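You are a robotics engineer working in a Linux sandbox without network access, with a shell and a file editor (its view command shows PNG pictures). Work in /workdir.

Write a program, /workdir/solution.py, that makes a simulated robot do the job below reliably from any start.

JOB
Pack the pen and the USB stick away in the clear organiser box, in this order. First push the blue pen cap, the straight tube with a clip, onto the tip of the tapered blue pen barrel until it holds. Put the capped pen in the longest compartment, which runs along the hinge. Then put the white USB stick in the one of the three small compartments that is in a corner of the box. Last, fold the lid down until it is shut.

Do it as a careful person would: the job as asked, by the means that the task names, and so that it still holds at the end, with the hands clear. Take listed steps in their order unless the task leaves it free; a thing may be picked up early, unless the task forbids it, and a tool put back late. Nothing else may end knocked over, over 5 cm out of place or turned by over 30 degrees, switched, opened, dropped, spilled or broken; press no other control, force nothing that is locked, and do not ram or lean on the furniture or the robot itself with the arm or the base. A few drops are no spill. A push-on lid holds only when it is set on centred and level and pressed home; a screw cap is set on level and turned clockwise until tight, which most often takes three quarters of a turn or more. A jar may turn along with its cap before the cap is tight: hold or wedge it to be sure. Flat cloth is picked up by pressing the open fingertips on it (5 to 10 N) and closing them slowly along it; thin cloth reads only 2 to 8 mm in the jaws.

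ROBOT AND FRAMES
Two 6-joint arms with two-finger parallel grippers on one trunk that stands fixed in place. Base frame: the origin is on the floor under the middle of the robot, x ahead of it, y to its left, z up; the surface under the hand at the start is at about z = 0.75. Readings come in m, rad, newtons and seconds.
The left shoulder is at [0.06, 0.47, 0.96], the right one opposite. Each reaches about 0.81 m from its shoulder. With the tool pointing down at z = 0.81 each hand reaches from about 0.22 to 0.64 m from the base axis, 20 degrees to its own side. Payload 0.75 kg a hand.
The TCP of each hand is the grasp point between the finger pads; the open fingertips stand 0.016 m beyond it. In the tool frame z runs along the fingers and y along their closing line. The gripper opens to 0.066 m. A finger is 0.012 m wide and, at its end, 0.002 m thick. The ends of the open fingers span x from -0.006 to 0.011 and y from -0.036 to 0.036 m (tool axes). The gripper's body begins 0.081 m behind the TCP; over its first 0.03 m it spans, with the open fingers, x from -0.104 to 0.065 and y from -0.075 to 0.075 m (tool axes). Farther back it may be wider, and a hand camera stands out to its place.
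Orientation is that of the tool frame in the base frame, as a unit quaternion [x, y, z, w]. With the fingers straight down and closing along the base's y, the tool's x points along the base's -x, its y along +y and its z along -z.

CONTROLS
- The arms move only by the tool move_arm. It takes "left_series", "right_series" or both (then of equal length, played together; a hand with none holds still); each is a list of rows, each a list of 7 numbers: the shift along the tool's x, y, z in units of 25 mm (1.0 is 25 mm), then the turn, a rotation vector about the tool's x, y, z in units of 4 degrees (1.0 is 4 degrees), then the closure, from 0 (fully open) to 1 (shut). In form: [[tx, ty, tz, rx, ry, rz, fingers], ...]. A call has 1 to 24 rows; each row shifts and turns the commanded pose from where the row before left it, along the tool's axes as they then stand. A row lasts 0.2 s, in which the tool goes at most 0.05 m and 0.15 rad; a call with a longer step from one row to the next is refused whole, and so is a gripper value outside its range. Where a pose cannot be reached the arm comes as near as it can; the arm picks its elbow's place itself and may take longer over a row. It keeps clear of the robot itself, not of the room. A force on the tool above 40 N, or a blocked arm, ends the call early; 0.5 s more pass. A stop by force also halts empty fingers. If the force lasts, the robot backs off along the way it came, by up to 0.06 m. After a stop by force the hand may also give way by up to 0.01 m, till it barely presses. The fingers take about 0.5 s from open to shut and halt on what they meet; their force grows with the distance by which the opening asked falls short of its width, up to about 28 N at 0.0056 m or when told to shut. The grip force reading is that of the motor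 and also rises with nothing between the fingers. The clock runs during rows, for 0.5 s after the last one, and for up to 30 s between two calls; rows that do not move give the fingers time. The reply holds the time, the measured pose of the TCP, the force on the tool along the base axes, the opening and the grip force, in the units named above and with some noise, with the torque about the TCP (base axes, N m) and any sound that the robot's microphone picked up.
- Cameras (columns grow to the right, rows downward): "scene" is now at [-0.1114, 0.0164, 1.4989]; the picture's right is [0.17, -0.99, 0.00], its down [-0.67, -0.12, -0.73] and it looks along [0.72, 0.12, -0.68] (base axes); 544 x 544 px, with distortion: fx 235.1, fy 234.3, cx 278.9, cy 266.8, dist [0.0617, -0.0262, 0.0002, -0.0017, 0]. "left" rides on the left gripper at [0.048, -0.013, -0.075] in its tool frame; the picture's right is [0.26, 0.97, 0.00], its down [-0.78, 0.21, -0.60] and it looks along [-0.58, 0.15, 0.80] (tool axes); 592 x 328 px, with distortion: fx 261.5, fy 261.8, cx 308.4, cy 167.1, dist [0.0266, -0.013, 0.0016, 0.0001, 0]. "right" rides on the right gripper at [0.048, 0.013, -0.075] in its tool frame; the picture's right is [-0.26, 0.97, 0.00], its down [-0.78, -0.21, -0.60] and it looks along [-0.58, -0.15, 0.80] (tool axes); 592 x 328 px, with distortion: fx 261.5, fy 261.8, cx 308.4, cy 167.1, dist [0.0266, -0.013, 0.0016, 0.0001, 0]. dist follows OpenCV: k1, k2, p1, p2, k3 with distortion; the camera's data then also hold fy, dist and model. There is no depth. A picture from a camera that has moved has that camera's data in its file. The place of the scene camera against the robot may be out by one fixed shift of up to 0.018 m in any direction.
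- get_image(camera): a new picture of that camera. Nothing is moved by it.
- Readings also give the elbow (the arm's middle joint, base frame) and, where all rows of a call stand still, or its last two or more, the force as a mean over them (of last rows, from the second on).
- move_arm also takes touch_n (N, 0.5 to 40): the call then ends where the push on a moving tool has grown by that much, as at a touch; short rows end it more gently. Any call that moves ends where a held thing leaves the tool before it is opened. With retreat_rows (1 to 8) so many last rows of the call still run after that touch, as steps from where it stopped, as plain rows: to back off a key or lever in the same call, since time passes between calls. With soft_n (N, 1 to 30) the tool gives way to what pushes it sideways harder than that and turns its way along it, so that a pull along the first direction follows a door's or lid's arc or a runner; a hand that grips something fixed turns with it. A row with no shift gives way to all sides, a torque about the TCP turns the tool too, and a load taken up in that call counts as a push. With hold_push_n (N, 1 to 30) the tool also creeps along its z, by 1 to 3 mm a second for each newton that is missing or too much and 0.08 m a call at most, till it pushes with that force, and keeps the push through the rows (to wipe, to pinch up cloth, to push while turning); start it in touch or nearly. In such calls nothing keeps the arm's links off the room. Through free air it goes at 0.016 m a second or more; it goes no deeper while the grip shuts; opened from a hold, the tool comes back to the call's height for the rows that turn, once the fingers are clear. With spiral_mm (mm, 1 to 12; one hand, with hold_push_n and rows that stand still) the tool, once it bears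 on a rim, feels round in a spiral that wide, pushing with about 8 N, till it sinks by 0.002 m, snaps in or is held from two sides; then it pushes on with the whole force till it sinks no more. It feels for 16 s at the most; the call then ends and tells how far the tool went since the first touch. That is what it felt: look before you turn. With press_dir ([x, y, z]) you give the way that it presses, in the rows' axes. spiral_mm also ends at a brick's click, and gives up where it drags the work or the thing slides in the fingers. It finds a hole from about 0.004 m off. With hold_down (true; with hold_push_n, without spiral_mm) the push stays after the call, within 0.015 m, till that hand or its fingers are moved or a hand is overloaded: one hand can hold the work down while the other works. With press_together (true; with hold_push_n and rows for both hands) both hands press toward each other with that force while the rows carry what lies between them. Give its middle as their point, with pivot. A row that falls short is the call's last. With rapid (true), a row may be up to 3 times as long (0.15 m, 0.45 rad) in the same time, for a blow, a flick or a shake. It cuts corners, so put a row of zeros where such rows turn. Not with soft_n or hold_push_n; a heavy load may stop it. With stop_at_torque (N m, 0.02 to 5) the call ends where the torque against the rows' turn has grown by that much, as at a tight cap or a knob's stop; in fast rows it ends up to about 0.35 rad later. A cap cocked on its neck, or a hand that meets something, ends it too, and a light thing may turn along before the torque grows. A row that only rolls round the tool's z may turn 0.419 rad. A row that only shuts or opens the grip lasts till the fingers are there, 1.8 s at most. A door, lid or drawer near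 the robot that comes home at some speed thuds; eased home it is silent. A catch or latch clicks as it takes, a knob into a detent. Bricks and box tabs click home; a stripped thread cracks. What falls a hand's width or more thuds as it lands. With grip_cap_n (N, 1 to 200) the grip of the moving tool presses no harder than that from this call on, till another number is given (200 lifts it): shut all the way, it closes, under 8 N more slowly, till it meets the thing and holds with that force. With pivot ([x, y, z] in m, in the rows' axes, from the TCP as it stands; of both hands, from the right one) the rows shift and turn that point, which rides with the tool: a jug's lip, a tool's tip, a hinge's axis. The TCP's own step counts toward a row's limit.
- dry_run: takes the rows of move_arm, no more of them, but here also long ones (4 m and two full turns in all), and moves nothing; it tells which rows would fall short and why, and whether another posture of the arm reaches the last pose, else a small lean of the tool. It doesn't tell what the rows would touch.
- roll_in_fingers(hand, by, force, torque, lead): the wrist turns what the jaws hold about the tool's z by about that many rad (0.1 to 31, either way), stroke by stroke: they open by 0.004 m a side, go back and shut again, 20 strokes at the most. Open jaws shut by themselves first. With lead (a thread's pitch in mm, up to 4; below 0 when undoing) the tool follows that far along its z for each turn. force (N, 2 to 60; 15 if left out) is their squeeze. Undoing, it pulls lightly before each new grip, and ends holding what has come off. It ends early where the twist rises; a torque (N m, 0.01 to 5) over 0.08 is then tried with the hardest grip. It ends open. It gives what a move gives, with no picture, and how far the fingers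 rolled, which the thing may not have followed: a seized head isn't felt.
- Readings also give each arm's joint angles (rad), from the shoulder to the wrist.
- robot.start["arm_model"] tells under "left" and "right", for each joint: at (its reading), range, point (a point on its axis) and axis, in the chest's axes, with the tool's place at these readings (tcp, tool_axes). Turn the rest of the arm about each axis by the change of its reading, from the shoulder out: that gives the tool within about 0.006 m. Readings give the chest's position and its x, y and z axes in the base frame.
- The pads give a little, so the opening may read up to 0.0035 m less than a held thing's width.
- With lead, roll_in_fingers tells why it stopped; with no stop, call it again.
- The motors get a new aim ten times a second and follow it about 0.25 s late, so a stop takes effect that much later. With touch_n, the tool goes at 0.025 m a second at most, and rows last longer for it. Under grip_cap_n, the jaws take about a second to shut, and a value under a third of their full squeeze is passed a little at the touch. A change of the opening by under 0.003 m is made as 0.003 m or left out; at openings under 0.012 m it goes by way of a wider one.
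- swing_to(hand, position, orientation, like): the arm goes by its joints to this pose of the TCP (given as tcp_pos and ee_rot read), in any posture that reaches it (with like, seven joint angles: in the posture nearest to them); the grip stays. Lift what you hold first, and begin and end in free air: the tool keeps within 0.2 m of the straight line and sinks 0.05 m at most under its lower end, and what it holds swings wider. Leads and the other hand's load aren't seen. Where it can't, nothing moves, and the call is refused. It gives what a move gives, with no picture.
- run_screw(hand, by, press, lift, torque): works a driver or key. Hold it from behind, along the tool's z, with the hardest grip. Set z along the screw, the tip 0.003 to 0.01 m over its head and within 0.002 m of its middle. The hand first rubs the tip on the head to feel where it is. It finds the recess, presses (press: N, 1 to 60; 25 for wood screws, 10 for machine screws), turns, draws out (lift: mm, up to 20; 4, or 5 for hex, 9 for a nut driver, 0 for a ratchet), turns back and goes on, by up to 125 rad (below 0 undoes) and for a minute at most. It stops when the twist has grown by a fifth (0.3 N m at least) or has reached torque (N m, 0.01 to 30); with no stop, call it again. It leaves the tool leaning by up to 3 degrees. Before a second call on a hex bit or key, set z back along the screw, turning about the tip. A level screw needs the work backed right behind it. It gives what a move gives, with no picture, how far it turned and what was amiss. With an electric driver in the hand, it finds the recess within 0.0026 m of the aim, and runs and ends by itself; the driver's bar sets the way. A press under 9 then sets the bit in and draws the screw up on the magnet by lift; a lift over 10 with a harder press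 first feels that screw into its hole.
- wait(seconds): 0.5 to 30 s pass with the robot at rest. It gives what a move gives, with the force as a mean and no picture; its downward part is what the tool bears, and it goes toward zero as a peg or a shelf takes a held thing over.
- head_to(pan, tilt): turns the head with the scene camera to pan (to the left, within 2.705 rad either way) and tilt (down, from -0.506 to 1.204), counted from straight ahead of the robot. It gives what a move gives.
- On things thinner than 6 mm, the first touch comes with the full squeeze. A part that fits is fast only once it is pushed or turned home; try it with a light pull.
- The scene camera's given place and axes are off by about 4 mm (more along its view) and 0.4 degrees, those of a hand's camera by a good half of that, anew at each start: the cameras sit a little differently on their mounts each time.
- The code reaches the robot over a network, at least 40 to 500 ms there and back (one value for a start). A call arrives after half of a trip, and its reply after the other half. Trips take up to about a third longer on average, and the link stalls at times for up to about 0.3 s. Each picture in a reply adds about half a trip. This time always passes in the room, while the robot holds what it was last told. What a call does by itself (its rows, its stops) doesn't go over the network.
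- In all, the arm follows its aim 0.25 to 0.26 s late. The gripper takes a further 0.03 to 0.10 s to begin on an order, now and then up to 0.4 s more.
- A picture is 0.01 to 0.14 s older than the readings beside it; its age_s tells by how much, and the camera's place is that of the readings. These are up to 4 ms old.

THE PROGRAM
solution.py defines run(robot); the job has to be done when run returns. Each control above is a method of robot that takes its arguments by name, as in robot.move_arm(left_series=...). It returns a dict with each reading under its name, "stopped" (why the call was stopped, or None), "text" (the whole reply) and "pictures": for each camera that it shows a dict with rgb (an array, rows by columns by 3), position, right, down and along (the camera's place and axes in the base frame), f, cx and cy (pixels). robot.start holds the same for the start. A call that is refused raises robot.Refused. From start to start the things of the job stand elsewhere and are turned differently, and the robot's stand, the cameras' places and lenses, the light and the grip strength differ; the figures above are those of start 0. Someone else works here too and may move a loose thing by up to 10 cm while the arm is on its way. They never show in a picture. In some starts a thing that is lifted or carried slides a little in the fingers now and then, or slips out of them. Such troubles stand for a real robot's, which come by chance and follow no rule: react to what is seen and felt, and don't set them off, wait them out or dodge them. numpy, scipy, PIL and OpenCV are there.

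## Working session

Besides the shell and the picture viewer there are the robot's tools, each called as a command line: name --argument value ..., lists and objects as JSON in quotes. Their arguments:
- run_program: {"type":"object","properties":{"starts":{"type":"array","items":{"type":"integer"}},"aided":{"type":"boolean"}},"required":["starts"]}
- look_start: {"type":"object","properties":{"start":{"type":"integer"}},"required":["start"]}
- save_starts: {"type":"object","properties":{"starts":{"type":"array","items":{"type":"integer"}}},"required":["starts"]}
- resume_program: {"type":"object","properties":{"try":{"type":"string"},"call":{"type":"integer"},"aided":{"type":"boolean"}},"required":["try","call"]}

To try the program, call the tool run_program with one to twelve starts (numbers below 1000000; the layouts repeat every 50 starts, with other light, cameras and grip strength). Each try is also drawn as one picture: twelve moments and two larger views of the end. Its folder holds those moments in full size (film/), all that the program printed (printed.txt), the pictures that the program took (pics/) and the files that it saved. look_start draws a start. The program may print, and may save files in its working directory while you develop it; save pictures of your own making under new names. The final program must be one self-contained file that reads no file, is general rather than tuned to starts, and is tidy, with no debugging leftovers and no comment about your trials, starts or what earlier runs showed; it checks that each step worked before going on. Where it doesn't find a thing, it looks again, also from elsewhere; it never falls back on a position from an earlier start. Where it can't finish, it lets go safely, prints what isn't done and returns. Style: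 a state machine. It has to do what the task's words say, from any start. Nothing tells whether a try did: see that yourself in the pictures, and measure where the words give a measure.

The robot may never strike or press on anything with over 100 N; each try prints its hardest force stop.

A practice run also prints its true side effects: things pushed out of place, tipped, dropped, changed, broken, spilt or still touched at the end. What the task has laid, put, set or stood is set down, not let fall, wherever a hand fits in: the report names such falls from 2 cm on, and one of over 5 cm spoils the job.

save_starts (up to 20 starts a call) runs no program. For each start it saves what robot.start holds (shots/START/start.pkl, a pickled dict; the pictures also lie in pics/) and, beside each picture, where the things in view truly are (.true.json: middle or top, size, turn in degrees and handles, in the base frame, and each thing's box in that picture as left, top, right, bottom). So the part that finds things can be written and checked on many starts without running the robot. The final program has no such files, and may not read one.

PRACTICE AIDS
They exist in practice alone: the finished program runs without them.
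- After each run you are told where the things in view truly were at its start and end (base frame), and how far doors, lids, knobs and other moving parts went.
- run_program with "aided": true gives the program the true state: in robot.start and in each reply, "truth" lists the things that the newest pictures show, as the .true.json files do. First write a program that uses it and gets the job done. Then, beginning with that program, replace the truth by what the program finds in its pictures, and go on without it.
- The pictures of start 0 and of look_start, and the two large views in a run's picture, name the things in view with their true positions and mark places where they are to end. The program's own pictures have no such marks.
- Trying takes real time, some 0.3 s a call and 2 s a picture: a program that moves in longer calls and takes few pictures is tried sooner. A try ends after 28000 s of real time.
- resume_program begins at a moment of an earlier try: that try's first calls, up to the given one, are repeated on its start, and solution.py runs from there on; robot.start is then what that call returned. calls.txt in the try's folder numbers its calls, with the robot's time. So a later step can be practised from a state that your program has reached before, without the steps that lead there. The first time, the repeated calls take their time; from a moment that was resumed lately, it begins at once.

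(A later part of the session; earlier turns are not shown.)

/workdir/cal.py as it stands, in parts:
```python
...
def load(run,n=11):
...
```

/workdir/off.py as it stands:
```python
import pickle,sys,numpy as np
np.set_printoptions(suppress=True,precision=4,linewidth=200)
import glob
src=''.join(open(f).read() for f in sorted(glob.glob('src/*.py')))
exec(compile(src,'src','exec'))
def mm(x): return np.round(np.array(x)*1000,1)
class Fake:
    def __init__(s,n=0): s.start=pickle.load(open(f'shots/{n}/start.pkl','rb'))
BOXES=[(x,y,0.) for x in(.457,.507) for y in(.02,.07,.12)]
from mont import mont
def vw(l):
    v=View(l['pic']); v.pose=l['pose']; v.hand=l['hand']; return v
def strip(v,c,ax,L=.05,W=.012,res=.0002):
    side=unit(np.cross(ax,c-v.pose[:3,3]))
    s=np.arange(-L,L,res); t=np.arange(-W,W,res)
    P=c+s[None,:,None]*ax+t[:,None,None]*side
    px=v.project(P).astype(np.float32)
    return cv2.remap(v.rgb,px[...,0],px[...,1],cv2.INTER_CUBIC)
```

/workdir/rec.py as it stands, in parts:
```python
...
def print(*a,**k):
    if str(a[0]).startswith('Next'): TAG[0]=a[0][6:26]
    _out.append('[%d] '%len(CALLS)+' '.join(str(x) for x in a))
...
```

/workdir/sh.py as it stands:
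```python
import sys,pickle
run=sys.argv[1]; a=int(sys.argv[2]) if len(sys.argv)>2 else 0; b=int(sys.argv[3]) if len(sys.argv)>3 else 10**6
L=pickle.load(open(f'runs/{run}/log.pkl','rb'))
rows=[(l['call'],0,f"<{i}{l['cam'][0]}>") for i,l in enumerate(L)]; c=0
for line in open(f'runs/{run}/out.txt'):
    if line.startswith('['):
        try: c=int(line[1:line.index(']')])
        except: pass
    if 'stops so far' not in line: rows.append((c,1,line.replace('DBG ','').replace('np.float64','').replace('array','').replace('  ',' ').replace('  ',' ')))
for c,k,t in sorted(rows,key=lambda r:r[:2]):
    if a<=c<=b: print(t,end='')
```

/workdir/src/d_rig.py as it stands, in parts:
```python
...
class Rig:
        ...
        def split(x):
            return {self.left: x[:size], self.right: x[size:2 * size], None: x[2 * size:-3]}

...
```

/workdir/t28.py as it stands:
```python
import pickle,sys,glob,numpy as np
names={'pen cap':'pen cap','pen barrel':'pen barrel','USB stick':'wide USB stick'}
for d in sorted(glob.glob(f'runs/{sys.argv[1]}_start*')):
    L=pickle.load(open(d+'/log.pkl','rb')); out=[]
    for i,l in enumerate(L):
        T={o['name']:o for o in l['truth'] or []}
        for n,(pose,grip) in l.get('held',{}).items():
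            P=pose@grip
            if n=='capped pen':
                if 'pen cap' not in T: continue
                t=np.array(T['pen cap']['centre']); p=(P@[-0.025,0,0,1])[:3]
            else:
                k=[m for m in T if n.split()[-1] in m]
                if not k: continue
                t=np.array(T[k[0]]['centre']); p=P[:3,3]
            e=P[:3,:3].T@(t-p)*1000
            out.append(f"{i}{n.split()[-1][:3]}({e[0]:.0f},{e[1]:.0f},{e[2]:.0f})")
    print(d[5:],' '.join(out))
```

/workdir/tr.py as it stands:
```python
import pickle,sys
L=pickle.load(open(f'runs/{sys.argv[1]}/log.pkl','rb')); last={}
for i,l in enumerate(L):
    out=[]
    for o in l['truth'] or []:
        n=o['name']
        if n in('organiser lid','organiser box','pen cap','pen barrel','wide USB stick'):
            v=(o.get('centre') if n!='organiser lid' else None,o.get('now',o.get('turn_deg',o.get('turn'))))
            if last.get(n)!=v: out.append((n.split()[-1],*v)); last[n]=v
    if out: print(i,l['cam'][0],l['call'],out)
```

run_program --starts '[53,54,55,56,58,59,60,61,62,63,64,65]' --aided true

```text
start 53: the program ran to its end; ended at 222 s after 142 calls; force stops 0; side effects: none; picture: runs/026_start53/film.png
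truly, at the start (base frame, m): pen barrel middle [0.29, 0.0, 0.756], turned -90.0 degrees; organiser's long back compartment top [0.504, 0.018, 0.752], turned -90.0 degrees; wide USB stick middle [0.347, -0.149, 0.755], turned 31.0 degrees; organiser's right small compartment top [0.411, -0.056, 0.752], turned -90.0 degrees; organiser lid middle [0.564, 0.07, 0.904], turned to 86.0 degrees (shut 0.0, open 191.0); organiser latch middle [0.543, 0.07, 1.01], turned to 26.0 degrees (shut 0.0, open 80.0); pen cap middle [0.259, 0.15, 0.758], turned -90.0 degrees; organiser box middle [0.457, 0.07, 0.777], turned -90.0 degrees
truly, at the end (base frame, m): pen barrel middle [0.53, 0.076, 0.759], turned 0.0 degrees; organiser's long back compartment top [0.505, 0.017, 0.752], turned -90.0 degrees; wide USB stick middle [0.415, -0.061, 0.757], turned 87.0 degrees; organiser's right small compartment top [0.411, -0.058, 0.752], turned -90.0 degrees; organiser lid middle [0.46, 0.069, 0.813], turned to -0.0 degrees (shut 0.0, open 191.0); organiser latch middle [0.353, 0.069, 0.8], turned to 26.0 degrees (shut 0.0, open 80.0); organiser box middle [0.458, 0.069, 0.777], turned -90.0 degrees
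truly, parts that move: organiser lid turns from 0 (shut) to 191 (open) degrees: 86 at the start, -0 to 86.1 on the way, -0 at the end; organiser latch turns from 0 (shut) to 80 (open) degrees: 26 at the start, 26 to 26 on the way, 26 at the end
[142] Done: the capped pen and the USB stick are in their compartments and the lid is shut.

start 54: the program ran to its end; ended at 224 s after 143 calls; force stops 0; side effects: none; picture: runs/026_start54/film.png
truly, at the start (base frame, m): pen barrel middle [0.29, 0.05, 0.756], turned -90.0 degrees; organiser's long back compartment top [0.504, 0.068, 0.752], turned -90.0 degrees; wide USB stick middle [0.395, -0.116, 0.755], turned 64.0 degrees; organiser's right small compartment top [0.411, -0.006, 0.752], turned -90.0 degrees; organiser lid middle [0.564, 0.12, 0.904], turned to 86.0 degrees (shut 0.0, open 191.0); organiser latch middle [0.543, 0.12, 1.01], turned to 26.0 degrees (shut 0.0, open 80.0); pen cap middle [0.259, 0.2, 0.758], turned -90.0 degrees; organiser box middle [0.457, 0.12, 0.777], turned -90.0 degrees
truly, at the end (base frame, m): pen barrel middle [0.538, 0.126, 0.759], turned -179.0 degrees; organiser's long back compartment top [0.506, 0.067, 0.752], turned -90.0 degrees; wide USB stick middle [0.416, -0.012, 0.757], turned 88.0 degrees; organiser's right small compartment top [0.412, -0.008, 0.752], turned -90.0 degrees; organiser lid middle [0.461, 0.118, 0.813], turned to -0.0 degrees (shut 0.0, open 191.0); organiser box middle [0.459, 0.118, 0.777], turned -90.0 degrees
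truly, parts that move: organiser lid turns from 0 (shut) to 191 (open) degrees: 86 at the start, -0 to 86 on the way, -0 at the end; organiser latch turns from 0 (shut) to 80 (open) degrees: 26 at the start, 26 to 26 on the way, 26 at the end
[143] Done: the capped pen and the USB stick are in their compartments and the lid is shut.

start 55: the program ran to its end; ended at 291 s after 158 calls; force stops 0; side effects: none; picture: runs/026_start55/film.png
truly, at the start (base frame, m): pen barrel middle [0.29, 0.0, 0.756], turned -90.0 degrees; organiser's long back compartment top [0.504, 0.018, 0.752], turned -90.0 degrees; wide USB stick middle [0.306, -0.292, 0.755], turned 83.0 degrees; organiser's right small compartment top [0.411, -0.056, 0.752], turned -90.0 degrees; organiser lid middle [0.564, 0.07, 0.904], turned to 86.0 degrees (shut 0.0, open 191.0); organiser latch middle [0.543, 0.07, 1.01], turned to 26.0 degrees (shut 0.0, open 80.0); pen cap middle [0.259, 0.15, 0.758], turned -90.0 degrees; organiser box middle [0.457, 0.07, 0.777], turned -90.0 degrees
truly, at the end (base frame, m): pen barrel middle [0.545, 0.074, 0.759], turned 180.0 degrees; organiser's long back compartment top [0.505, 0.017, 0.752], turned -90.0 degrees; wide USB stick middle [0.414, -0.057, 0.757], turned 90.0 degrees; organiser's right small compartment top [0.411, -0.058, 0.752], turned -90.0 degrees; organiser lid middle [0.46, 0.069, 0.813], turned to -0.0 degrees (shut 0.0, open 191.0); organiser latch middle [0.354, 0.069, 0.8], turned to 26.0 degrees (shut 0.0, open 80.0); organiser box middle [0.458, 0.069, 0.777], turned -90.0 degrees
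truly, parts that move: organiser lid turns from 0 (shut) to 191 (open) degrees: 86 at the start, -0 to 86 on the way, -0 at the end; organiser latch turns from 0 (shut) to 80 (open) degrees: 26 at the start, 26 to 26 on the way, 26 at the end
[109] Setback: the fingers missed the USB stick.
[158] Done: the capped pen and the USB stick are in their compartments and the lid is shut.

start 56: the program ran to its end; ended at 247 s after 145 calls; force stops 0; side effects: none; picture: runs/026_start56/film.png
truly, at the start (base frame, m): pen barrel middle [0.34, 0.0, 0.756], turned -90.0 degrees; organiser's long back compartment top [0.554, 0.018, 0.752], turned -90.0 degrees; wide USB stick middle [0.319, -0.062, 0.755], turned 74.0 degrees; organiser's right small compartment top [0.461, -0.056, 0.752], turned -90.0 degrees; organiser lid middle [0.614, 0.07, 0.904], turned to 86.0 degrees (shut 0.0, open 191.0); organiser latch middle [0.593, 0.07, 1.01], turned to 26.0 degrees (shut 0.0, open 80.0); pen cap middle [0.309, 0.15, 0.758], turned -90.0 degrees; organiser box middle [0.507, 0.07, 0.777], turned -90.0 degrees
truly, at the end (base frame, m): pen barrel middle [0.592, -0.042, 0.759], turned -179.0 degrees; organiser's long back compartment top [0.556, 0.016, 0.752], turned -90.0 degrees; wide USB stick middle [0.469, -0.062, 0.757], turned 91.0 degrees; organiser's right small compartment top [0.462, -0.059, 0.752], turned -90.0 degrees; organiser lid middle [0.512, 0.068, 0.813], turned to -0.0 degrees (shut 0.0, open 191.0); organiser box middle [0.509, 0.068, 0.777], turned -90.0 degrees
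truly, parts that move: organiser lid turns from 0 (shut) to 191 (open) degrees: 86 at the start, -0 to 86 on the way, -0 at the end; organiser latch turns from 0 (shut) to 80 (open) degrees: 26 at the start, 26 to 26 on the way, 26 at the end
[145] Done: the capped pen and the USB stick are in their compartments and the lid is shut.

start 58: the program ran to its end; ended at 285 s after 141 calls; force stops 0; side effects: none; picture: runs/026_start58/film.png
truly, at the start (base frame, m): pen barrel middle [0.34, -0.05, 0.756], turned -90.0 degrees; organiser's long back compartment top [0.554, -0.032, 0.752], turned -90.0 degrees; wide USB stick middle [0.261, -0.222, 0.755], turned -25.0 degrees; organiser's right small compartment top [0.461, -0.106, 0.752], turned -90.0 degrees; organiser lid middle [0.614, 0.02, 0.904], turned to 86.0 degrees (shut 0.0, open 191.0); organiser latch middle [0.593, 0.02, 1.01], turned to 26.0 degrees (shut 0.0, open 80.0); pen cap middle [0.309, 0.1, 0.758], turned -90.0 degrees; organiser box middle [0.507, 0.02, 0.777], turned -90.0 degrees
truly, at the end (base frame, m): pen barrel middle [0.586, -0.092, 0.759], turned -178.0 degrees; wide USB stick middle [0.464, -0.111, 0.757], turned -91.0 degrees; organiser's right small compartment top [0.461, -0.108, 0.752], turned -90.0 degrees; organiser lid middle [0.51, 0.019, 0.813], turned to -0.0 degrees (shut 0.0, open 191.0); organiser latch middle [0.403, 0.019, 0.8], turned to 26.0 degrees (shut 0.0, open 80.0)
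truly, parts that move: organiser lid turns from 0 (shut) to 191 (open) degrees: 86 at the start, -0 to 86 on the way, -0 at the end; organiser latch turns from 0 (shut) to 80 (open) degrees: 26 at the start, 26 to 26 on the way, 26 at the end
[141] Done: the capped pen and the USB stick are in their compartments and the lid is shut.

start 59: the program ran to its end; ended at 224 s after 142 calls; force stops 0; side effects: none; picture: runs/026_start59/film.png
truly, at the start (base frame, m): pen barrel middle [0.29, 0.0, 0.756], turned -90.0 degrees; organiser's long back compartment top [0.504, 0.018, 0.752], turned -90.0 degrees; wide USB stick middle [0.355, -0.152, 0.755], turned -98.0 degrees; organiser's right small compartment top [0.411, -0.056, 0.752], turned -90.0 degrees; organiser lid middle [0.564, 0.07, 0.904], turned to 86.0 degrees (shut 0.0, open 191.0); organiser latch middle [0.543, 0.07, 1.01], turned to 26.0 degrees (shut 0.0, open 80.0); pen cap middle [0.259, 0.15, 0.758], turned -90.0 degrees; organiser box middle [0.457, 0.07, 0.777], turned -90.0 degrees
truly, at the end (base frame, m): pen barrel middle [0.536, 0.075, 0.759], turned -178.0 degrees; organiser's long back compartment top [0.506, 0.016, 0.752], turned -90.0 degrees; wide USB stick middle [0.417, -0.059, 0.757], turned -89.0 degrees; organiser's right small compartment top [0.412, -0.059, 0.752], turned -90.0 degrees; organiser lid middle [0.461, 0.068, 0.813], turned to -0.0 degrees (shut 0.0, open 191.0); organiser latch middle [0.355, 0.068, 0.8], turned to 26.0 degrees (shut 0.0, open 80.0); organiser box middle [0.459, 0.068, 0.777], turned -90.0 degrees
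truly, parts that move: organiser lid turns from 0 (shut) to 191 (open) degrees: 86 at the start, -0 to 86 on the way, -0 at the end; organiser latch turns from 0 (shut) to 80 (open) degrees: 26 at the start, 26 to 26 on the way, 26 at the end
[142] Done: the capped pen and the USB stick are in their compartments and the lid is shut.

start 60: the program ran to its end; ended at 218 s after 143 calls; force stops 0; side effects: none; picture: runs/026_start60/film.png
truly, at the start (base frame, m): pen barrel middle [0.29, 0.05, 0.756], turned -90.0 degrees; organiser's long back compartment top [0.504, 0.068, 0.752], turned -90.0 degrees; wide USB stick middle [0.396, -0.145, 0.755], turned -52.0 degrees; organiser's right small compartment top [0.411, -0.006, 0.752], turned -90.0 degrees; organiser lid middle [0.564, 0.12, 0.904], turned to 86.0 degrees (shut 0.0, open 191.0); organiser latch middle [0.543, 0.12, 1.01], turned to 26.0 degrees (shut 0.0, open 80.0); pen cap middle [0.259, 0.2, 0.758], turned -90.0 degrees; organiser box middle [0.457, 0.12, 0.777], turned -90.0 degrees
truly, at the end (base frame, m): pen barrel middle [0.537, 0.123, 0.759], turned -175.0 degrees; organiser's long back compartment top [0.506, 0.066, 0.752], turned -90.0 degrees; wide USB stick middle [0.415, -0.014, 0.757], turned -89.0 degrees; organiser's right small compartment top [0.413, -0.008, 0.752], turned -90.0 degrees; organiser lid middle [0.462, 0.118, 0.813], turned to -0.0 degrees (shut 0.0, open 191.0); organiser latch middle [0.355, 0.118, 0.8], turned to 26.0 degrees (shut 0.0, open 80.0); organiser box middle [0.459, 0.118, 0.777], turned -90.0 degrees
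truly, parts that move: organiser lid turns from 0 (shut) to 191 (open) degrees: 86 at the start, -0 to 86 on the way, -0 at the end; organiser latch turns from 0 (shut) to 80 (open) degrees: 26 at the start, 26 to 26 on the way, 26 at the end
[143] Done: the capped pen and the USB stick are in their compartments and the lid is shut.

start 61: the program ran to its end; ended at 257 s after 143 calls; force stops 0; side effects: none; picture: runs/026_start61/film.png
truly, at the start (base frame, m): pen barrel middle [0.34, -0.05, 0.756], turned -90.0 degrees; organiser's long back compartment top [0.554, -0.032, 0.752], turned -90.0 degrees; wide USB stick middle [0.265, -0.187, 0.755], turned -121.0 degrees; organiser's right small compartment top [0.461, -0.106, 0.752], turned -90.0 degrees; organiser lid middle [0.614, 0.02, 0.904], turned to 86.0 degrees (shut 0.0, open 191.0); organiser latch middle [0.593, 0.02, 1.01], turned to 26.0 degrees (shut 0.0, open 80.0); pen cap middle [0.309, 0.1, 0.758], turned -90.0 degrees; organiser box middle [0.507, 0.02, 0.777], turned -90.0 degrees
truly, at the end (base frame, m): pen barrel middle [0.586, -0.092, 0.759], turned -180.0 degrees; organiser's long back compartment top [0.555, -0.033, 0.752], turned -90.0 degrees; wide USB stick middle [0.46, -0.111, 0.757], turned -90.0 degrees; organiser's right small compartment top [0.461, -0.108, 0.752], turned -90.0 degrees; organiser lid middle [0.51, 0.019, 0.813], turned to -0.0 degrees (shut 0.0, open 191.0); organiser latch middle [0.403, 0.019, 0.8], turned to 26.0 degrees (shut 0.0, open 80.0)
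truly, parts that move: organiser lid turns from 0 (shut) to 191 (open) degrees: 86 at the start, -0 to 86 on the way, -0 at the end; organiser latch turns from 0 (shut) to 80 (open) degrees: 26 at the start, 26 to 26 on the way, 26 at the end
[143] Done: the capped pen and the USB stick are in their compartments and the lid is shut.

start 62: the program ran to its end; ended at 268 s after 154 calls; force stops 0; side effects: none; picture: runs/026_start62/film.png
truly, at the start (base frame, m): pen barrel middle [0.29, 0.05, 0.756], turned -90.0 degrees; organiser's long back compartment top [0.504, 0.068, 0.752], turned -90.0 degrees; wide USB stick middle [0.323, -0.197, 0.755], turned 154.0 degrees; organiser's right small compartment top [0.411, -0.006, 0.752], turned -90.0 degrees; organiser lid middle [0.564, 0.12, 0.904], turned to 86.0 degrees (shut 0.0, open 191.0); organiser latch middle [0.543, 0.12, 1.01], turned to 26.0 degrees (shut 0.0, open 80.0); pen cap middle [0.259, 0.2, 0.758], turned -90.0 degrees; organiser box middle [0.457, 0.12, 0.777], turned -90.0 degrees
truly, at the end (base frame, m): pen barrel middle [0.535, 0.124, 0.759], turned 1.0 degrees; organiser's long back compartment top [0.507, 0.066, 0.752], turned -90.0 degrees; wide USB stick middle [0.414, -0.014, 0.757], turned 90.0 degrees; organiser's right small compartment top [0.413, -0.008, 0.752], turned -90.0 degrees; organiser lid middle [0.462, 0.118, 0.813], turned to -0.0 degrees (shut 0.0, open 191.0); organiser box middle [0.459, 0.118, 0.777], turned -90.0 degrees
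truly, parts that move: organiser lid turns from 0 (shut) to 191 (open) degrees: 86 at the start, -0 to 86 on the way, -0 at the end; organiser latch turns from 0 (shut) to 80 (open) degrees: 26 at the start, 26 to 26 on the way, 26 at the end
[105] Setback: the USB stick is no longer where it was.
[154] Done: the capped pen and the USB stick are in their compartments and the lid is shut.

start 63: the program ran to its end; ended at 222 s after 143 calls; force stops 0; side effects: none; picture: runs/026_start63/film.png
truly, at the start (base frame, m): pen barrel middle [0.29, -0.05, 0.756], turned -90.0 degrees; organiser's long back compartment top [0.504, -0.032, 0.752], turned -90.0 degrees; wide USB stick middle [0.355, -0.309, 0.755], turned -40.0 degrees; organiser's right small compartment top [0.411, -0.106, 0.752], turned -90.0 degrees; organiser lid middle [0.564, 0.02, 0.904], turned to 86.0 degrees (shut 0.0, open 191.0); organiser latch middle [0.543, 0.02, 1.01], turned to 26.0 degrees (shut 0.0, open 80.0); pen cap middle [0.259, 0.1, 0.758], turned -90.0 degrees; organiser box middle [0.457, 0.02, 0.777], turned -90.0 degrees
truly, at the end (base frame, m): pen barrel middle [0.536, -0.014, 0.759], turned -2.0 degrees; organiser's long back compartment top [0.506, -0.033, 0.752], turned -90.0 degrees; wide USB stick middle [0.415, -0.114, 0.757], turned -90.0 degrees; organiser's right small compartment top [0.412, -0.108, 0.752], turned -90.0 degrees; organiser lid middle [0.461, 0.019, 0.813], turned to -0.0 degrees (shut 0.0, open 191.0); organiser latch middle [0.354, 0.019, 0.8], turned to 26.0 degrees (shut 0.0, open 80.0); organiser box middle [0.458, 0.019, 0.777], turned -90.0 degrees
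truly, parts that move: organiser lid turns from 0 (shut) to 191 (open) degrees: 86 at the start, -0 to 86 on the way, -0 at the end; organiser latch turns from 0 (shut) to 80 (open) degrees: 26 at the start, 26 to 26 on the way, 26 at the end
[143] Done: the capped pen and the USB stick are in their compartments and the lid is shut.

start 64: the program ran to its end; ended at 278 s after 147 calls; force stops 0; side effects: none; picture: runs/026_start64/film.png
truly, at the start (base frame, m): pen barrel middle [0.29, -0.05, 0.756], turned -90.0 degrees; organiser's long back compartment top [0.504, -0.032, 0.752], turned -90.0 degrees; wide USB stick middle [0.314, -0.094, 0.755], turned 174.0 degrees; organiser's right small compartment top [0.411, -0.106, 0.752], turned -90.0 degrees; organiser lid middle [0.564, 0.02, 0.904], turned to 86.0 degrees (shut 0.0, open 191.0); organiser latch middle [0.543, 0.02, 1.01], turned to 26.0 degrees (shut 0.0, open 80.0); pen cap middle [0.259, 0.1, 0.758], turned -90.0 degrees; organiser box middle [0.457, 0.02, 0.777], turned -90.0 degrees
truly, at the end (base frame, m): pen barrel middle [0.539, -0.092, 0.759], turned 178.0 degrees; organiser's long back compartment top [0.506, -0.033, 0.752], turned -90.0 degrees; wide USB stick middle [0.417, -0.11, 0.757], turned 91.0 degrees; organiser's right small compartment top [0.412, -0.108, 0.752], turned -90.0 degrees; organiser lid middle [0.461, 0.018, 0.813], turned to -0.0 degrees (shut 0.0, open 191.0); organiser box middle [0.459, 0.018, 0.777], turned -90.0 degrees
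truly, parts that move: organiser lid turns from 0 (shut) to 191 (open) degrees: 86 at the start, -0 to 86 on the way, -0 at the end; organiser latch turns from 0 (shut) to 80 (open) degrees: 26 at the start, 26 to 26 on the way, 26 at the end
[147] Done: the capped pen and the USB stick are in their compartments and the lid is shut.

start 65: the program ran to its end; ended at 244 s after 147 calls; force stops 0; side effects: none; picture: runs/026_start65/film.png
truly, at the start (base frame, m): pen barrel middle [0.34, -0.05, 0.756], turned -90.0 degrees; organiser's long back compartment top [0.554, -0.032, 0.752], turned -90.0 degrees; wide USB stick middle [0.346, -0.129, 0.755], turned -99.0 degrees; organiser's right small compartment top [0.461, -0.106, 0.752], turned -90.0 degrees; organiser lid middle [0.614, 0.02, 0.904], turned to 86.0 degrees (shut 0.0, open 191.0); organiser latch middle [0.593, 0.02, 1.01], turned to 26.0 degrees (shut 0.0, open 80.0); pen cap middle [0.309, 0.1, 0.758], turned -90.0 degrees; organiser box middle [0.507, 0.02, 0.777], turned -90.0 degrees
truly, at the end (base frame, m): pen barrel middle [0.576, -0.092, 0.759], turned -180.0 degrees; wide USB stick middle [0.466, -0.11, 0.757], turned -89.0 degrees; organiser's right small compartment top [0.461, -0.107, 0.752], turned -90.0 degrees; organiser lid middle [0.511, 0.019, 0.813], turned to -0.0 degrees (shut 0.0, open 191.0); organiser latch middle [0.404, 0.019, 0.8], turned to 26.0 degrees (shut 0.0, open 80.0)
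truly, parts that move: organiser lid turns from 0 (shut) to 191 (open) degrees: 86 at the start, -0 to 86 on the way, -0 at the end; organiser latch turns from 0 (shut) to 80 (open) degrees: 26 at the start, 26 to 26 on the way, 26 at the end
[147] Done: the capped pen and the USB stick are in their compartments and the lid is shut.
```

```bash
cd /workdir; for s in 55 62; do python3 sh.py 026_start$s 96 122 | cut -c1-200; python3 tr.py 026_start$s | cut -c1-250 | grep -i stick; done; python3 t28.py 026 | cut -c1-400 | head -12
```

```text
<27r>[98] patch [ 0.3113 -0.292 0.757 ] 0.049 0.0217 0.34
[98] lying [ 0.3119 -0.2871 0.7555] 83.72917365339137
<28r>[101] again [[-0.002 0.0003]] [0.15]
[106] touch [ 0.7 0.1 0.9 4.6 -2.2 -1.6] [-3.3 -1.5 12. ]
[107] on [-0.2 -0.3 -0.2 -0.7 1.2 1.3]
[108] opening 0.0 26.0
[109] Setback: the fingers missed the USB stick.
[112] Next: pick up the USB stick.
<29s>[113] box [ 0.0001 0.0001 -0.002 ] 155
[113] hints [(([ 0.233, -0.303]), 1.1), (([0.53 , 0.544]), 5.1)]
<30r>[116] patch [ 0.2336 -0.3049 0.757 ] 0.0488 0.0211 0.4
[116] lying [ 0.234 -0.2999 0.7555] 85.34918078496354
<31r>[119] again [[ 0.0026 -0.0003]] [0.41]
0 s 5 [('barrel', [0.29, 0.0, 0.756], None), ('stick', [0.306, -0.292, 0.755], None), ('lid', None, 86.0), ('cap', [0.259, 0.15, 0.758], None), ('box', [0.457, 0.07, 0.777], None)]
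29 s 113 [('stick', [0.228, -0.302, 0.755], None)]
32 r 128 [('stick', [0.222, -0.313, 0.783], None)]
34 s 131 [('stick', [0.408, -0.054, 0.835], None)]
35 r 140 [('stick', [0.413, -0.055, 0.757], None)]
<25l>[98] patch [0.5343 0.1112 0.757 ] 0.0952 0.0106 0.61
[98] Next: pick up the USB stick.
<26s>[100] box [-0.0002 -0.0001 0.0009] 150
[100] hints [(([ 0.33 , -0.198]), 0.3)]
<27r>[103] patch [ 0.327 -0.1975 0.757 ] 0.0482 0.0214 0.47
[103] lying [ 0.3225 -0.1953 0.7555] 154.0668503655146
<28r>[105] again [[0.0361 0.0395]] [0.52]
[105] Setback: the USB stick is no longer where it was.
[108] Next: pick up the USB stick.
<29s>[109] box [-0.  0.  -0.0005] 147
[109] hints [(([ 0.279, -0.218]), 0.4)]
<30r>[111] patch [ 0.2769 -0.2173 0.757 ] 0.0482 0.0215 0.47
[111] lying [ 0.2722 -0.2154 0.7555] 157.2095991044729
<31r>[113] again [[-0.0007 -0. ]] [0.53]
[118] touch [ 0.4 1.1 -0. 2.9 -5.4 -4. ] [3.1 3.5 1.7]
[119] on [-0.3 -0.3 -0.2 -2.1 -0.3 -2. ]
[120] opening 0.0229 33.1
<32r>[122] Next: put the USB stick in the corner compartment.
0 s 5 [('barrel', [0.29, 0.05, 0.756], None), ('stick', [0.323, -0.197, 0.755], None), ('lid', None, 86.0), ('cap', [0.259, 0.2, 0.758], None), ('box', [0.457, 0.12, 0.777], None)]
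28 r 105 [('stick', [0.272, -0.217, 0.755], None)]
32 r 122 [('stick', [0.271, -0.217, 0.785], None)]
34 s 125 [('stick', [0.406, -0.01, 0.833], None)]
35 r 136 [('stick', [0.412, -0.012, 0.757], None)]
38 s 148 [('stick', [0.411, -0.012, 0.757], None), ('lid', None, -0.0)]
026_start53 14cap(-5,-0,1) 15cap(-6,1,1) 16cap(-6,-0,1) 17cap(-6,-0,1) 18cap(-6,0,1) 18bar(1,-2,-0) 19cap(-1,-0,-0) 19bar(2,0,-1) 20cap(-1,-0,-0) 20bar(2,0,-1) 21cap(-3,0,-0) 21bar(2,0,-1) 22cap(-3,0,-0) 22bar(2,0,-1) 23pen(-3,-0,-0) 24pen(2,2,1) 29sti(-1,2,-0) 30sti(-1,2,-0) 31sti(2,2,-0)
026_start54 14cap(-6,-1,1) 15cap(-6,-2,2) 16cap(-6,-2,1) 17cap(-6,-2,1) 18cap(-6,-1,2) 19cap(-5,-2,1) 19bar(5,1,1) 20cap(-7,-1,-0) 20bar(5,1,1) 21cap(-7,-1,-0) 21bar(5,1,1) 22cap(-6,-2,-0) 22bar(6,1,2) 23cap(-6,-2,-0) 23bar(6,1,2) 24pen(-6,-1,1) 25pen(-3,5,3) 30sti(-5,5,1) 31sti(-5,5,1) 32sti(-3,6,1)
026_start55 14cap(-1,-4,1) 15cap(-0,-3,1) 16cap(0,-4,2) 17cap(1,-4,1) 18cap(0,-4,2) 18bar(1,4,2) 19cap(-1,-2,-2) 19bar(1,1,4) 20cap(-1,-2,-2) 20bar(1,1,4) 21cap(-1,-3,-1) 21bar(2,3,5) 22cap(-2,-3,-1) 22bar(2,3,5) 23pen(-2,-3,-1) 24pen(-7,1,2) 32sti(-3,6,0) 33sti(-3,6,0) 34sti(-4,3,1)
026_start56 14cap(-1,-0,2) 15cap(-2,1,2) 16cap(-2,-1,2) 17cap(-2,-0,1) 18cap(-2,-0,2) 18bar(-4,-1,0) 19cap(-1,-1,1) 19bar(-3,0,-1) 20cap(-0,-1,1) 20bar(-3,-1,-0) 21cap(-0,0,1) 21bar(-1,1,1) 22cap(-0,0,1) 22bar(-1,1,1) 23pen(0,1,2) 24pen(-3,2,0) 29sti(0,-1,0) 30sti(0,-1,0) 31sti(1,-2,-1)
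026_start58 14cap(3,-1,2) 15cap(4,0,1) 16cap(4,-0,1) 17cap(4,-0,1) 18cap(4,-0,1) 18bar(-4,1,1) 19cap(4,-0,-0) 19bar(-6,-1,1) 20cap(4,-0,-0) 20bar(-6,-2,1) 21cap(4,-0,1) 21bar(-4,0,2) 22cap(4,-0,1) 22bar(-4,0,2) 23pen(4,1,3) 24pen(3,4,-2) 29sti(3,0,1) 30sti(2,1,1) 31sti(3,4,-3)
026_start59 14cap(-1,1,2) 15cap(-0,2,1) 16cap(-0,2,1) 17cap(0,1,1) 18cap(-0,1,1) 18bar(-1,-1,0) 19cap(0,0,2) 19bar(-2,-1,-1) 20cap(0,0,2) 20bar(-2,-1,-1) 21cap(2,1,3) 21bar(-1,0,-1) 22cap(2,1,3) 22bar(-1,0,-1) 23pen(1,1,3) 24pen(2,-1,1) 29sti(0,1,0) 30sti(0,1,0) 31sti(1,1,-1)
026_start60 14cap(3,1,1) 15cap(2,1,1) 16cap(3,1,1) 17cap(3,1,0) 18cap(3,1,1) 18bar(-6,-1,-0) 19cap(5,1,2) 19bar(-4,1,-0) 20cap(5,1,2) 20bar(-4,1,-0) 21cap(6,1,3) 21bar(-3,2,0) 22cap(6,1,3) 22bar(-3,2,0) 23pen(6,1,3) 24pen(-0,-4,-2) 29sti(2,3,0) 30sti(2,3,0) 31sti(-1,3,-0)
026_start61 14cap(-5,1,2) 15cap(-5,1,2) 16cap(-5,1,2) 17cap(-5,1,2) 18cap(-5,0,2) 18bar(2,-0,1) 19cap(-4,0,1) 19bar(2,-1,-1) 20cap(-4,0,1) 20bar(2,-2,-0) 21cap(-3,1,2) 21bar(4,0,0) 22cap(-3,1,2) 22bar(4,0,0) 23pen(-4,1,0) 24pen(-2,-1,3) 29sti(1,-3,1) 30sti(1,-3,1) 31sti(-1,-3,1)
026_start62 14cap(-3,-2,2) 15cap(-2,-1,3) 16cap(-2,-2,2) 17cap(-1,-1,2) 18cap(-2,-2,2) 18bar(-2,2,1) 19cap(-2,-1,0) 19bar(-2,0,2) 20cap(-2,-1,0) 20bar(-2,0,2) 21cap(1,-1,1) 21bar(1,1,3) 22cap(1,-1,1) 22bar(1,1,3) 23pen(1,-1,1) 24pen(-1,-0,0) 32sti(0,1,1) 33sti(0,1,1) 34sti(-0,0,-1)
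026_start63 14cap(-2,-2,1) 15cap(1,-3,2) 16cap(1,-3,2) 17cap(1,-3,2) 18cap(1,-2,2) 18bar(-0,2,1) 19cap(0,-2,-1) 19bar(-1,0,-1) 20cap(0,-2,-1) 20bar(-1,0,-1) 21cap(-0,-2,1) 21bar(-0,1,3) 22cap(1,-2,1) 22bar(-0,1,3) 23cap(0,-3,1) 23bar(1,0,3) 24cap(0,-3,1) 24bar(1,0,3) 25pen(-0,0,6) 26pen(-4,2,-0) 31sti(3,-1,2) 32sti(3,-1,2) 33sti(4,-0,0)
026_start64 14cap(-6,-1,1) 15cap(-5,-0,2) 16cap(-4,-1,2) 17cap(-5,-2,2) 18cap(-4,-1,2) 18bar(3,1,1) 19cap(-6,-0,0) 19bar(4,1,2) 20cap(-6,-0,0) 20bar(4,1,2) 21cap(-4,-1,1) 21bar(3,1,2) 22cap(-4,-1,1) 22bar(3,1,2) 23cap(-3,0,1) 23bar(3,1,2) 24cap(-4,-0,2) 24bar(3,1,2) 25pen(-3,-1,2) 26pen(3,-0,-1) 31sti(6,3,1) 32sti(6,3,1) 33sti(1,4,-3)
026_start65 14cap(-6,-0,-0) 15cap(-4,0,3) 16cap(-4,-0,2) 17cap(-4,-0,2) 18cap(-4,-0,2) 18bar(3,2,1) 19cap(-7,0,-0) 19bar(2,1,2) 20cap(-7,0,-0) 20bar(2,1,2) 21cap(-4,-0,0) 21bar(4,1,2) 22cap(-4,-0,0) 22bar(4,1,2) 23pen(-3,-0,1) 24pen(2,-3,2) 29sti(3,-5,0) 30sti(3,-5,0) 31sti(2,-4,-0)
```

View /workdir/runs/026_start55/film.png

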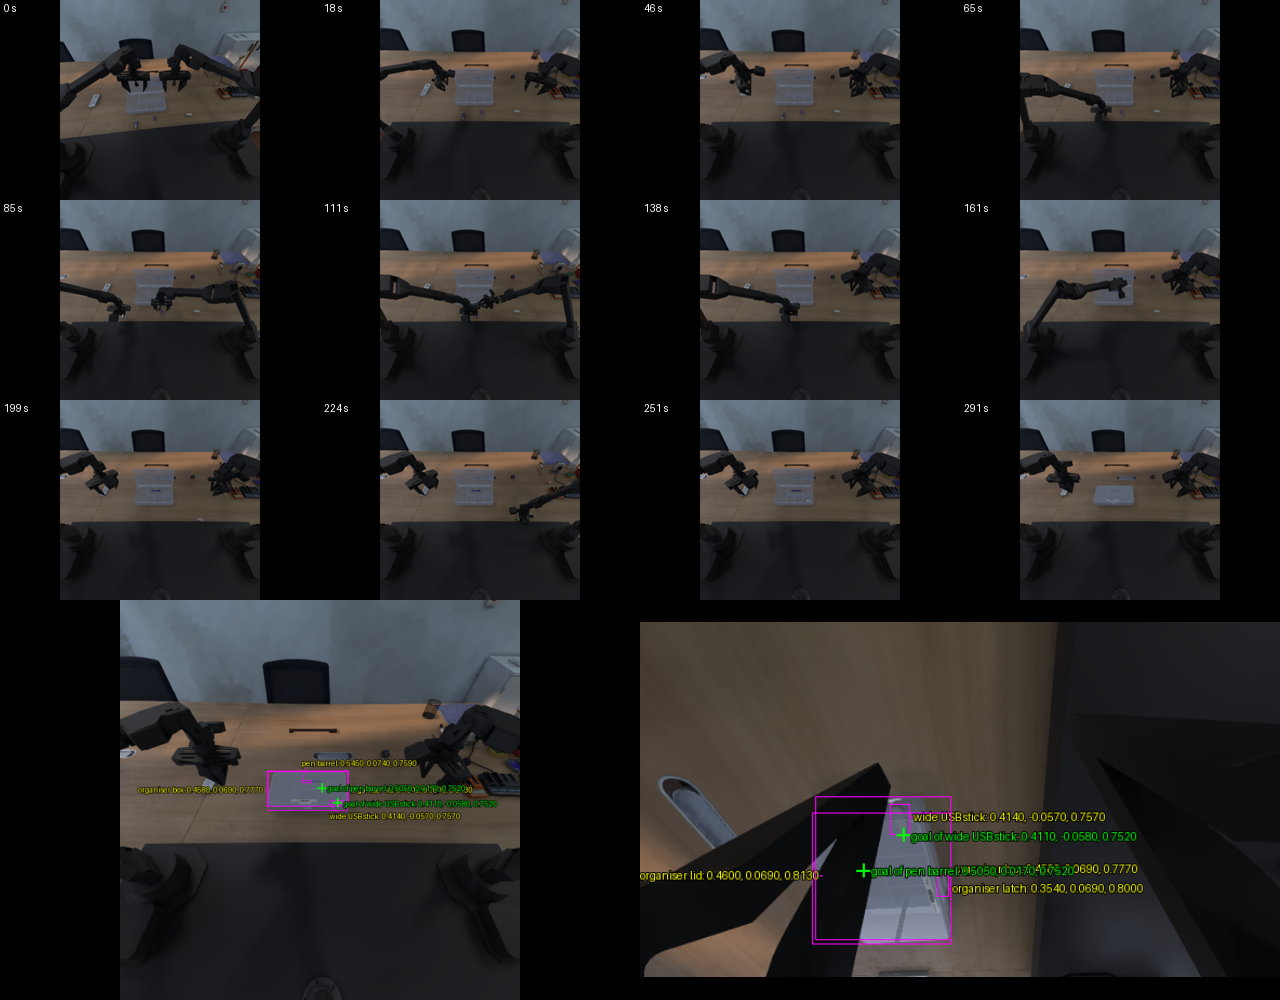

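```bash
cd /workdir; python3 - <<'E'
import json,glob
f=sorted(glob.glob('shots/0/pics/*scene.true.json')+glob.glob('shots/0/*scene.true.json'))[0]
print(json.dumps(json.load(open(f)),indent=0).replace('\n',' ')[:2500])
E
cat > t29.py <<'E'
import pickle,sys,glob,numpy as np
for r in sys.argv[1:]:
  for d in sorted(glob.glob(f'runs/{r}_start*')):
    L=pickle.load(open(d+'/log.pkl','rb')); T={}
    for l in L:
        for o in l['truth'] or []: T[o['name']]=o
    c=T["organiser's long back compartment"]; k=T["organiser's right small compartment"]
    def P(o): return np.array(o.get('centre',o.get('top')))
    print(d[5:], *[ (n.split()[-1],((P(T[n])-P(g))*1000).round().astype(int).tolist()) for n,g in (('pen barrel',c),('pen cap',c),('wide USB stick',k))], round(1000*np.linalg.norm(P(T['pen barrel'])-P(T['pen cap']))))
E
python3 t29.py 025 026
```

```text
{ "time_s": 0.0, "things": [ { "name": "pen barrel", "centre": [ 0.29, 0.0, 0.756 ], "size": [ 0.012, 0.012, 0.076 ], "yaw": -90.0, "tilt": 90, "foot_top_z": [ 0.75, 0.762 ], "box": [ 305, 339, 309, 360 ] }, { "name": "organiser's long back compartment", "top": [ 0.504, 0.018, 0.752 ], "size": [ 0.231, 0.096 ], "yaw": -90.0 }, { "name": "wide USB stick", "centre": [ 0.364, -0.149, 0.755 ], "size": [ 0.061, 0.024, 0.011 ], "yaw": -48.0, "tilt": 0, "foot_top_z": [ 0.75, 0.761 ], "box": [ 345, 332, 361, 344 ] }, { "name": "organiser's right small compartment", "top": [ 0.411, -0.056, 0.752 ], "size": [ 0.082, 0.086 ], "yaw": -90.0 }, { "name": "organiser lid", "centre": [ 0.564, 0.07, 0.904 ], "handles": [ [ 0.549, 0.036, 1.004 ] ], "moves": "turns", "axis": [ 0.0, 1.0, 0.0 ], "pivot": [ 0.561, 0.07, 0.803 ], "now": 86.0, "shut_open": [ 0.0, 191.0 ], "box": [ 254, 237, 347, 283 ] }, { "name": "organiser latch", "centre":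 [ 0.543, 0.07, 1.01 ], "handles": [ [ 0.537, 0.07, 1.013 ] ], "moves": "turns", "axis": [ 0.0, 1.0, 0.0 ], "pivot": [ 0.552, 0.07, 1.006 ], "now": 26.0, "shut_open": [ 0.0, 80.0 ] }, { "name": "pen cap", "centre": [ 0.259, 0.15, 0.758 ], "size": [ 0.014, 0.016, 0.062 ], "yaw": -90.0, "tilt": 90, "foot_top_z": [ 0.75, 0.766 ], "box": [ 257, 341, 265, 360 ] }, { "name": "organiser box", "centre": [ 0.457, 0.07, 0.777 ], "size": [ 0.341, 0.196, 0.055 ], "yaw": -90.0, "tilt": 0, "foot_top_z": [ 0.75, 0.805 ], "box": [ 242, 275, 341, 334 ] } ] }
025_start0 ('barrel', [32, -59, 7]) ('cap', [36, -16, 7]) ('stick', [2, -1, 5]) 43
025_start1 ('barrel', [28, -58, 7]) ('cap', [29, -15, 7]) ('stick', [6, -5, 5]) 43
025_start2 ('barrel', [33, 58, 7]) ('cap', [34, 15, 8]) ('stick', [5, -5, 5]) 43
025_start22 ('barrel', [35, 60, 7]) ('cap', [38, 17, 7]) ('stick', [4, 3, 5]) 43
025_start23 ('barrel', [40, 57, 7]) ('cap', [40, 14, 7]) ('stick', [2, -6, 5]) 43
025_start24 ('barrel', [39, 62, 7]) ('cap', [40, 19, 7]) ('stick', [4, 0, 5]) 43
025_start25 ('barrel', [25, -59, 7]) ('cap', [30, -16, 7]) ('stick', [5, 4, 5]) 43
025_start26 ('barrel', [41, 19, 7]) ('cap', [41, -24, 8]) ('stick', [7, -2, 5]) 43
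025_start27 ('barrel', [38, 58, 7]) ('cap', [39, 15, 7]) ('stick', [4, -5, 5]) 43
025_start28 ('barrel', [16, 22, 7]) ('cap', [17, 65, 8]) ('stick', [4, -3, 5]) 43
025_start29 ('barrel', [38, -58, 7]) ('cap', [37, -14, 6]) ('stick', [5, -1, 5]) 44
026_start53 ('barrel', [24, 59, 7]) ('cap', [25, 16, 8]) ('stick', [4, -3, 5]) 43
026_start54 ('barrel', [32, 59, 7]) ('cap', [33, 16, 8]) ('stick', [4, -4, 5]) 43
026_start55 ('barrel', [40, 57, 7]) ('cap', [40, 14, 7]) ('stick', [3, 1, 5]) 43
026_start56 ('barrel', [36, -58, 7]) ('cap', [36, -14, 6]) ('stick', [7, -4, 5]) 44
026_start58 ('barrel', [31, -59, 7]) ('cap', [31, -15, 6]) ('stick', [3, -3, 5]) 44
026_start59 ('barrel', [30, 59, 7]) ('cap', [30, 16, 8]) ('stick', [4, 0, 5]) 43
026_start60 ('barrel', [31, 57, 7]) ('cap', [35, 14, 8]) ('stick', [3, -5, 5]) 43
026_start61 ('barrel', [31, -59, 7]) ('cap', [32, -15, 6]) ('stick', [-1, -4, 5]) 44
026_start62 ('barrel', [29, 58, 7]) ('cap', [30, 15, 8]) ('stick', [1, -6, 5]) 43
026_start63 ('barrel', [30, 19, 7]) ('cap', [28, -24, 7]) ('stick', [4, -7, 5]) 43
026_start64 ('barrel', [34, -59, 7]) ('cap', [36, -16, 7]) ('stick', [6, -3, 5]) 43
026_start65 ('barrel', [21, -59, 7]) ('cap', [22, -16, 7]) ('stick', [6, -3, 5]) 43
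```

```bash
cd /workdir; cat t26.py; cat x2.py; cat x3.py; nproc; ls shots
```

```text
from off import *
from multiprocessing import Pool
job=Job(Fake(0)); L,R=job.arms
def one(a):
    P,b,yaw,x,y=a; P={'c':CAP,'b':BARREL,'s':STICK}[P]
    room=Room(np.array(b),87); lying=frame((x,y,TABLE+P.height/2),spin('z',yaw))
    pts=carry(lying,P.body()); loc=carry(np.linalg.inv(room.box),pts)[:,:2]
    if (np.abs(loc)<BOX_HALF+.002).all(1).any() or pts[:,0].min()<.15: return ' '
    look=any(plan_look(room,arm,lying[:3,3]) is not None for arm in(L,R))
    own={CAP:[L],BARREL:[R],STICK:[L,R]}[P]
    if any(plan_take(room,arm,P,lying,[0] if P is not STICK else [0,180]) for arm in own): return '.' if look else 'L'
    if any(plan_take(room,arm,P,lying,[0,180]) for arm in(L,R)): return 'o' if look else 'L'
    return 'X'
if __name__=='__main__':
  with Pool(8) as pool:
    blocks=[]
    for P,b,yaw,c in(('c',(.457,.07,0),0,(.259,.15)),('b',(.457,.07,0),180,(.29,0)),('c',(.507,.12,0),0,(.309,.2)),('s',(.457,.02,0),0,(.4,-.2)),('s',(.457,.02,0),90,(.4,-.2)),('s',(.457,.02,0),45,(.48,-.33)),('s',(.457,.02,0),90,(.27,-.1))):
        xs=c[0]+np.arange(.1,-.101,-.0125); ys=c[1]+np.arange(.1,-.101,-.0125)
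        r=pool.map(one,[(P,b,yaw,x,y) for x in xs for y in ys]); blocks.append([f'{P}{yaw} {c}'.ljust(19)[:19]]+[''.join(r[i*17:i*17+17])+'| ' for i in range(17)])
    for rows in zip(*blocks): print(''.join(rows))

# ---- practice only: drop each piece once and tip the lid over backward before the fold ----
_did=set(); _rng=[]
def _once(name):
    if name in _did or name not in TROUBLES: return False
    _did.add(name); return True
def _drop(job,arm):
    if not _rng: _rng.append(np.random.default_rng(int(abs(job.rig.robot.start['left_tcp_pos'][1])*1e5)))
    a=_rng[0].uniform(0,6.28); d=np.array([math.cos(a),math.sin(a),0])
    job.rig.line({arm:shifted(arm.pose,0.02*UP-0.03*d)},0.02)
    arm.closure=0.4
    job.rig.line({arm:shifted(arm.pose,0.05*d)},0.02)
    job.rig.fingers(arm,0); raise Setback('TEST drop')
_pick=Job.pick_up
def _pick2(self,arm,poses,piece,lying):
    _pick(self,arm,poses,piece,lying)
    if _once(piece.name): _drop(self,arm)
Job.pick_up=_pick2
_stow=Job.stow
def _stow2(self,piece,compartment):
    if piece is PEN and _once('pen'): _drop(self,self.holder(piece))
    _stow(self,piece,compartment)
Job.stow=_stow2
_fold=Job.fold_lid
def _fold2(self):
    if _once('lid'):
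        rig=self.rig
        arm,poses=self.reach_for_lid(plan_fold,STRADDLE)
        rig.line({arm:poses[1]},0.01)
        rig.line({arm:poses[1]@frame((0,0.022*np.sign(poses[1][0,1]),-0.012))},0.02)
        rig.line({arm:backed(arm.pose,0.07)},0.02)
    _fold(self)
Job.fold_lid=_fold2
TROUBLES={'pen cap','pen barrel','pen','lid'}

RESUME=('019_start16',98)
def _raise(self):
    rig = self.rig
    self.follow_box()
    arm, poses = self.reach_for_lid(plan_raise, FULL_OPENING)
    self.check_box()
    rig.look(arm)
    rig.line({arm: poses[1]}, step=0.008)
    rig.look(arm); print('DBG in',(gap(poses[1],arm.pose)*1000).round(1),arm.force)
    for k in range(2,len(poses)-3,8):
        part=poses[k:min(k+8,len(poses)-3)]
        rig.play({arm: arm.path_through(part, arm.q)})
        rig.look(arm); print('DBG k',k,(gap(part[-1],arm.pose)*1000).round(1),arm.force)
    for pose, step in zip(poses[-3:], (0.001, 0.003, 0.01)):
        rig.line({arm: pose}, step); rig.look(arm)
    self.room = Room(self.room.place, 86); self.stand_aside(arm); self.see_lid(self.follow_box()); assert self.room.lid!=FALLEN
Job.raise_lid=_raise
2
0
1
10
11
12
13
14
15
16
17
18
19
2
20
21
22
23
24
25
26
27
28
29
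3
4
5
6
7
8
9
```

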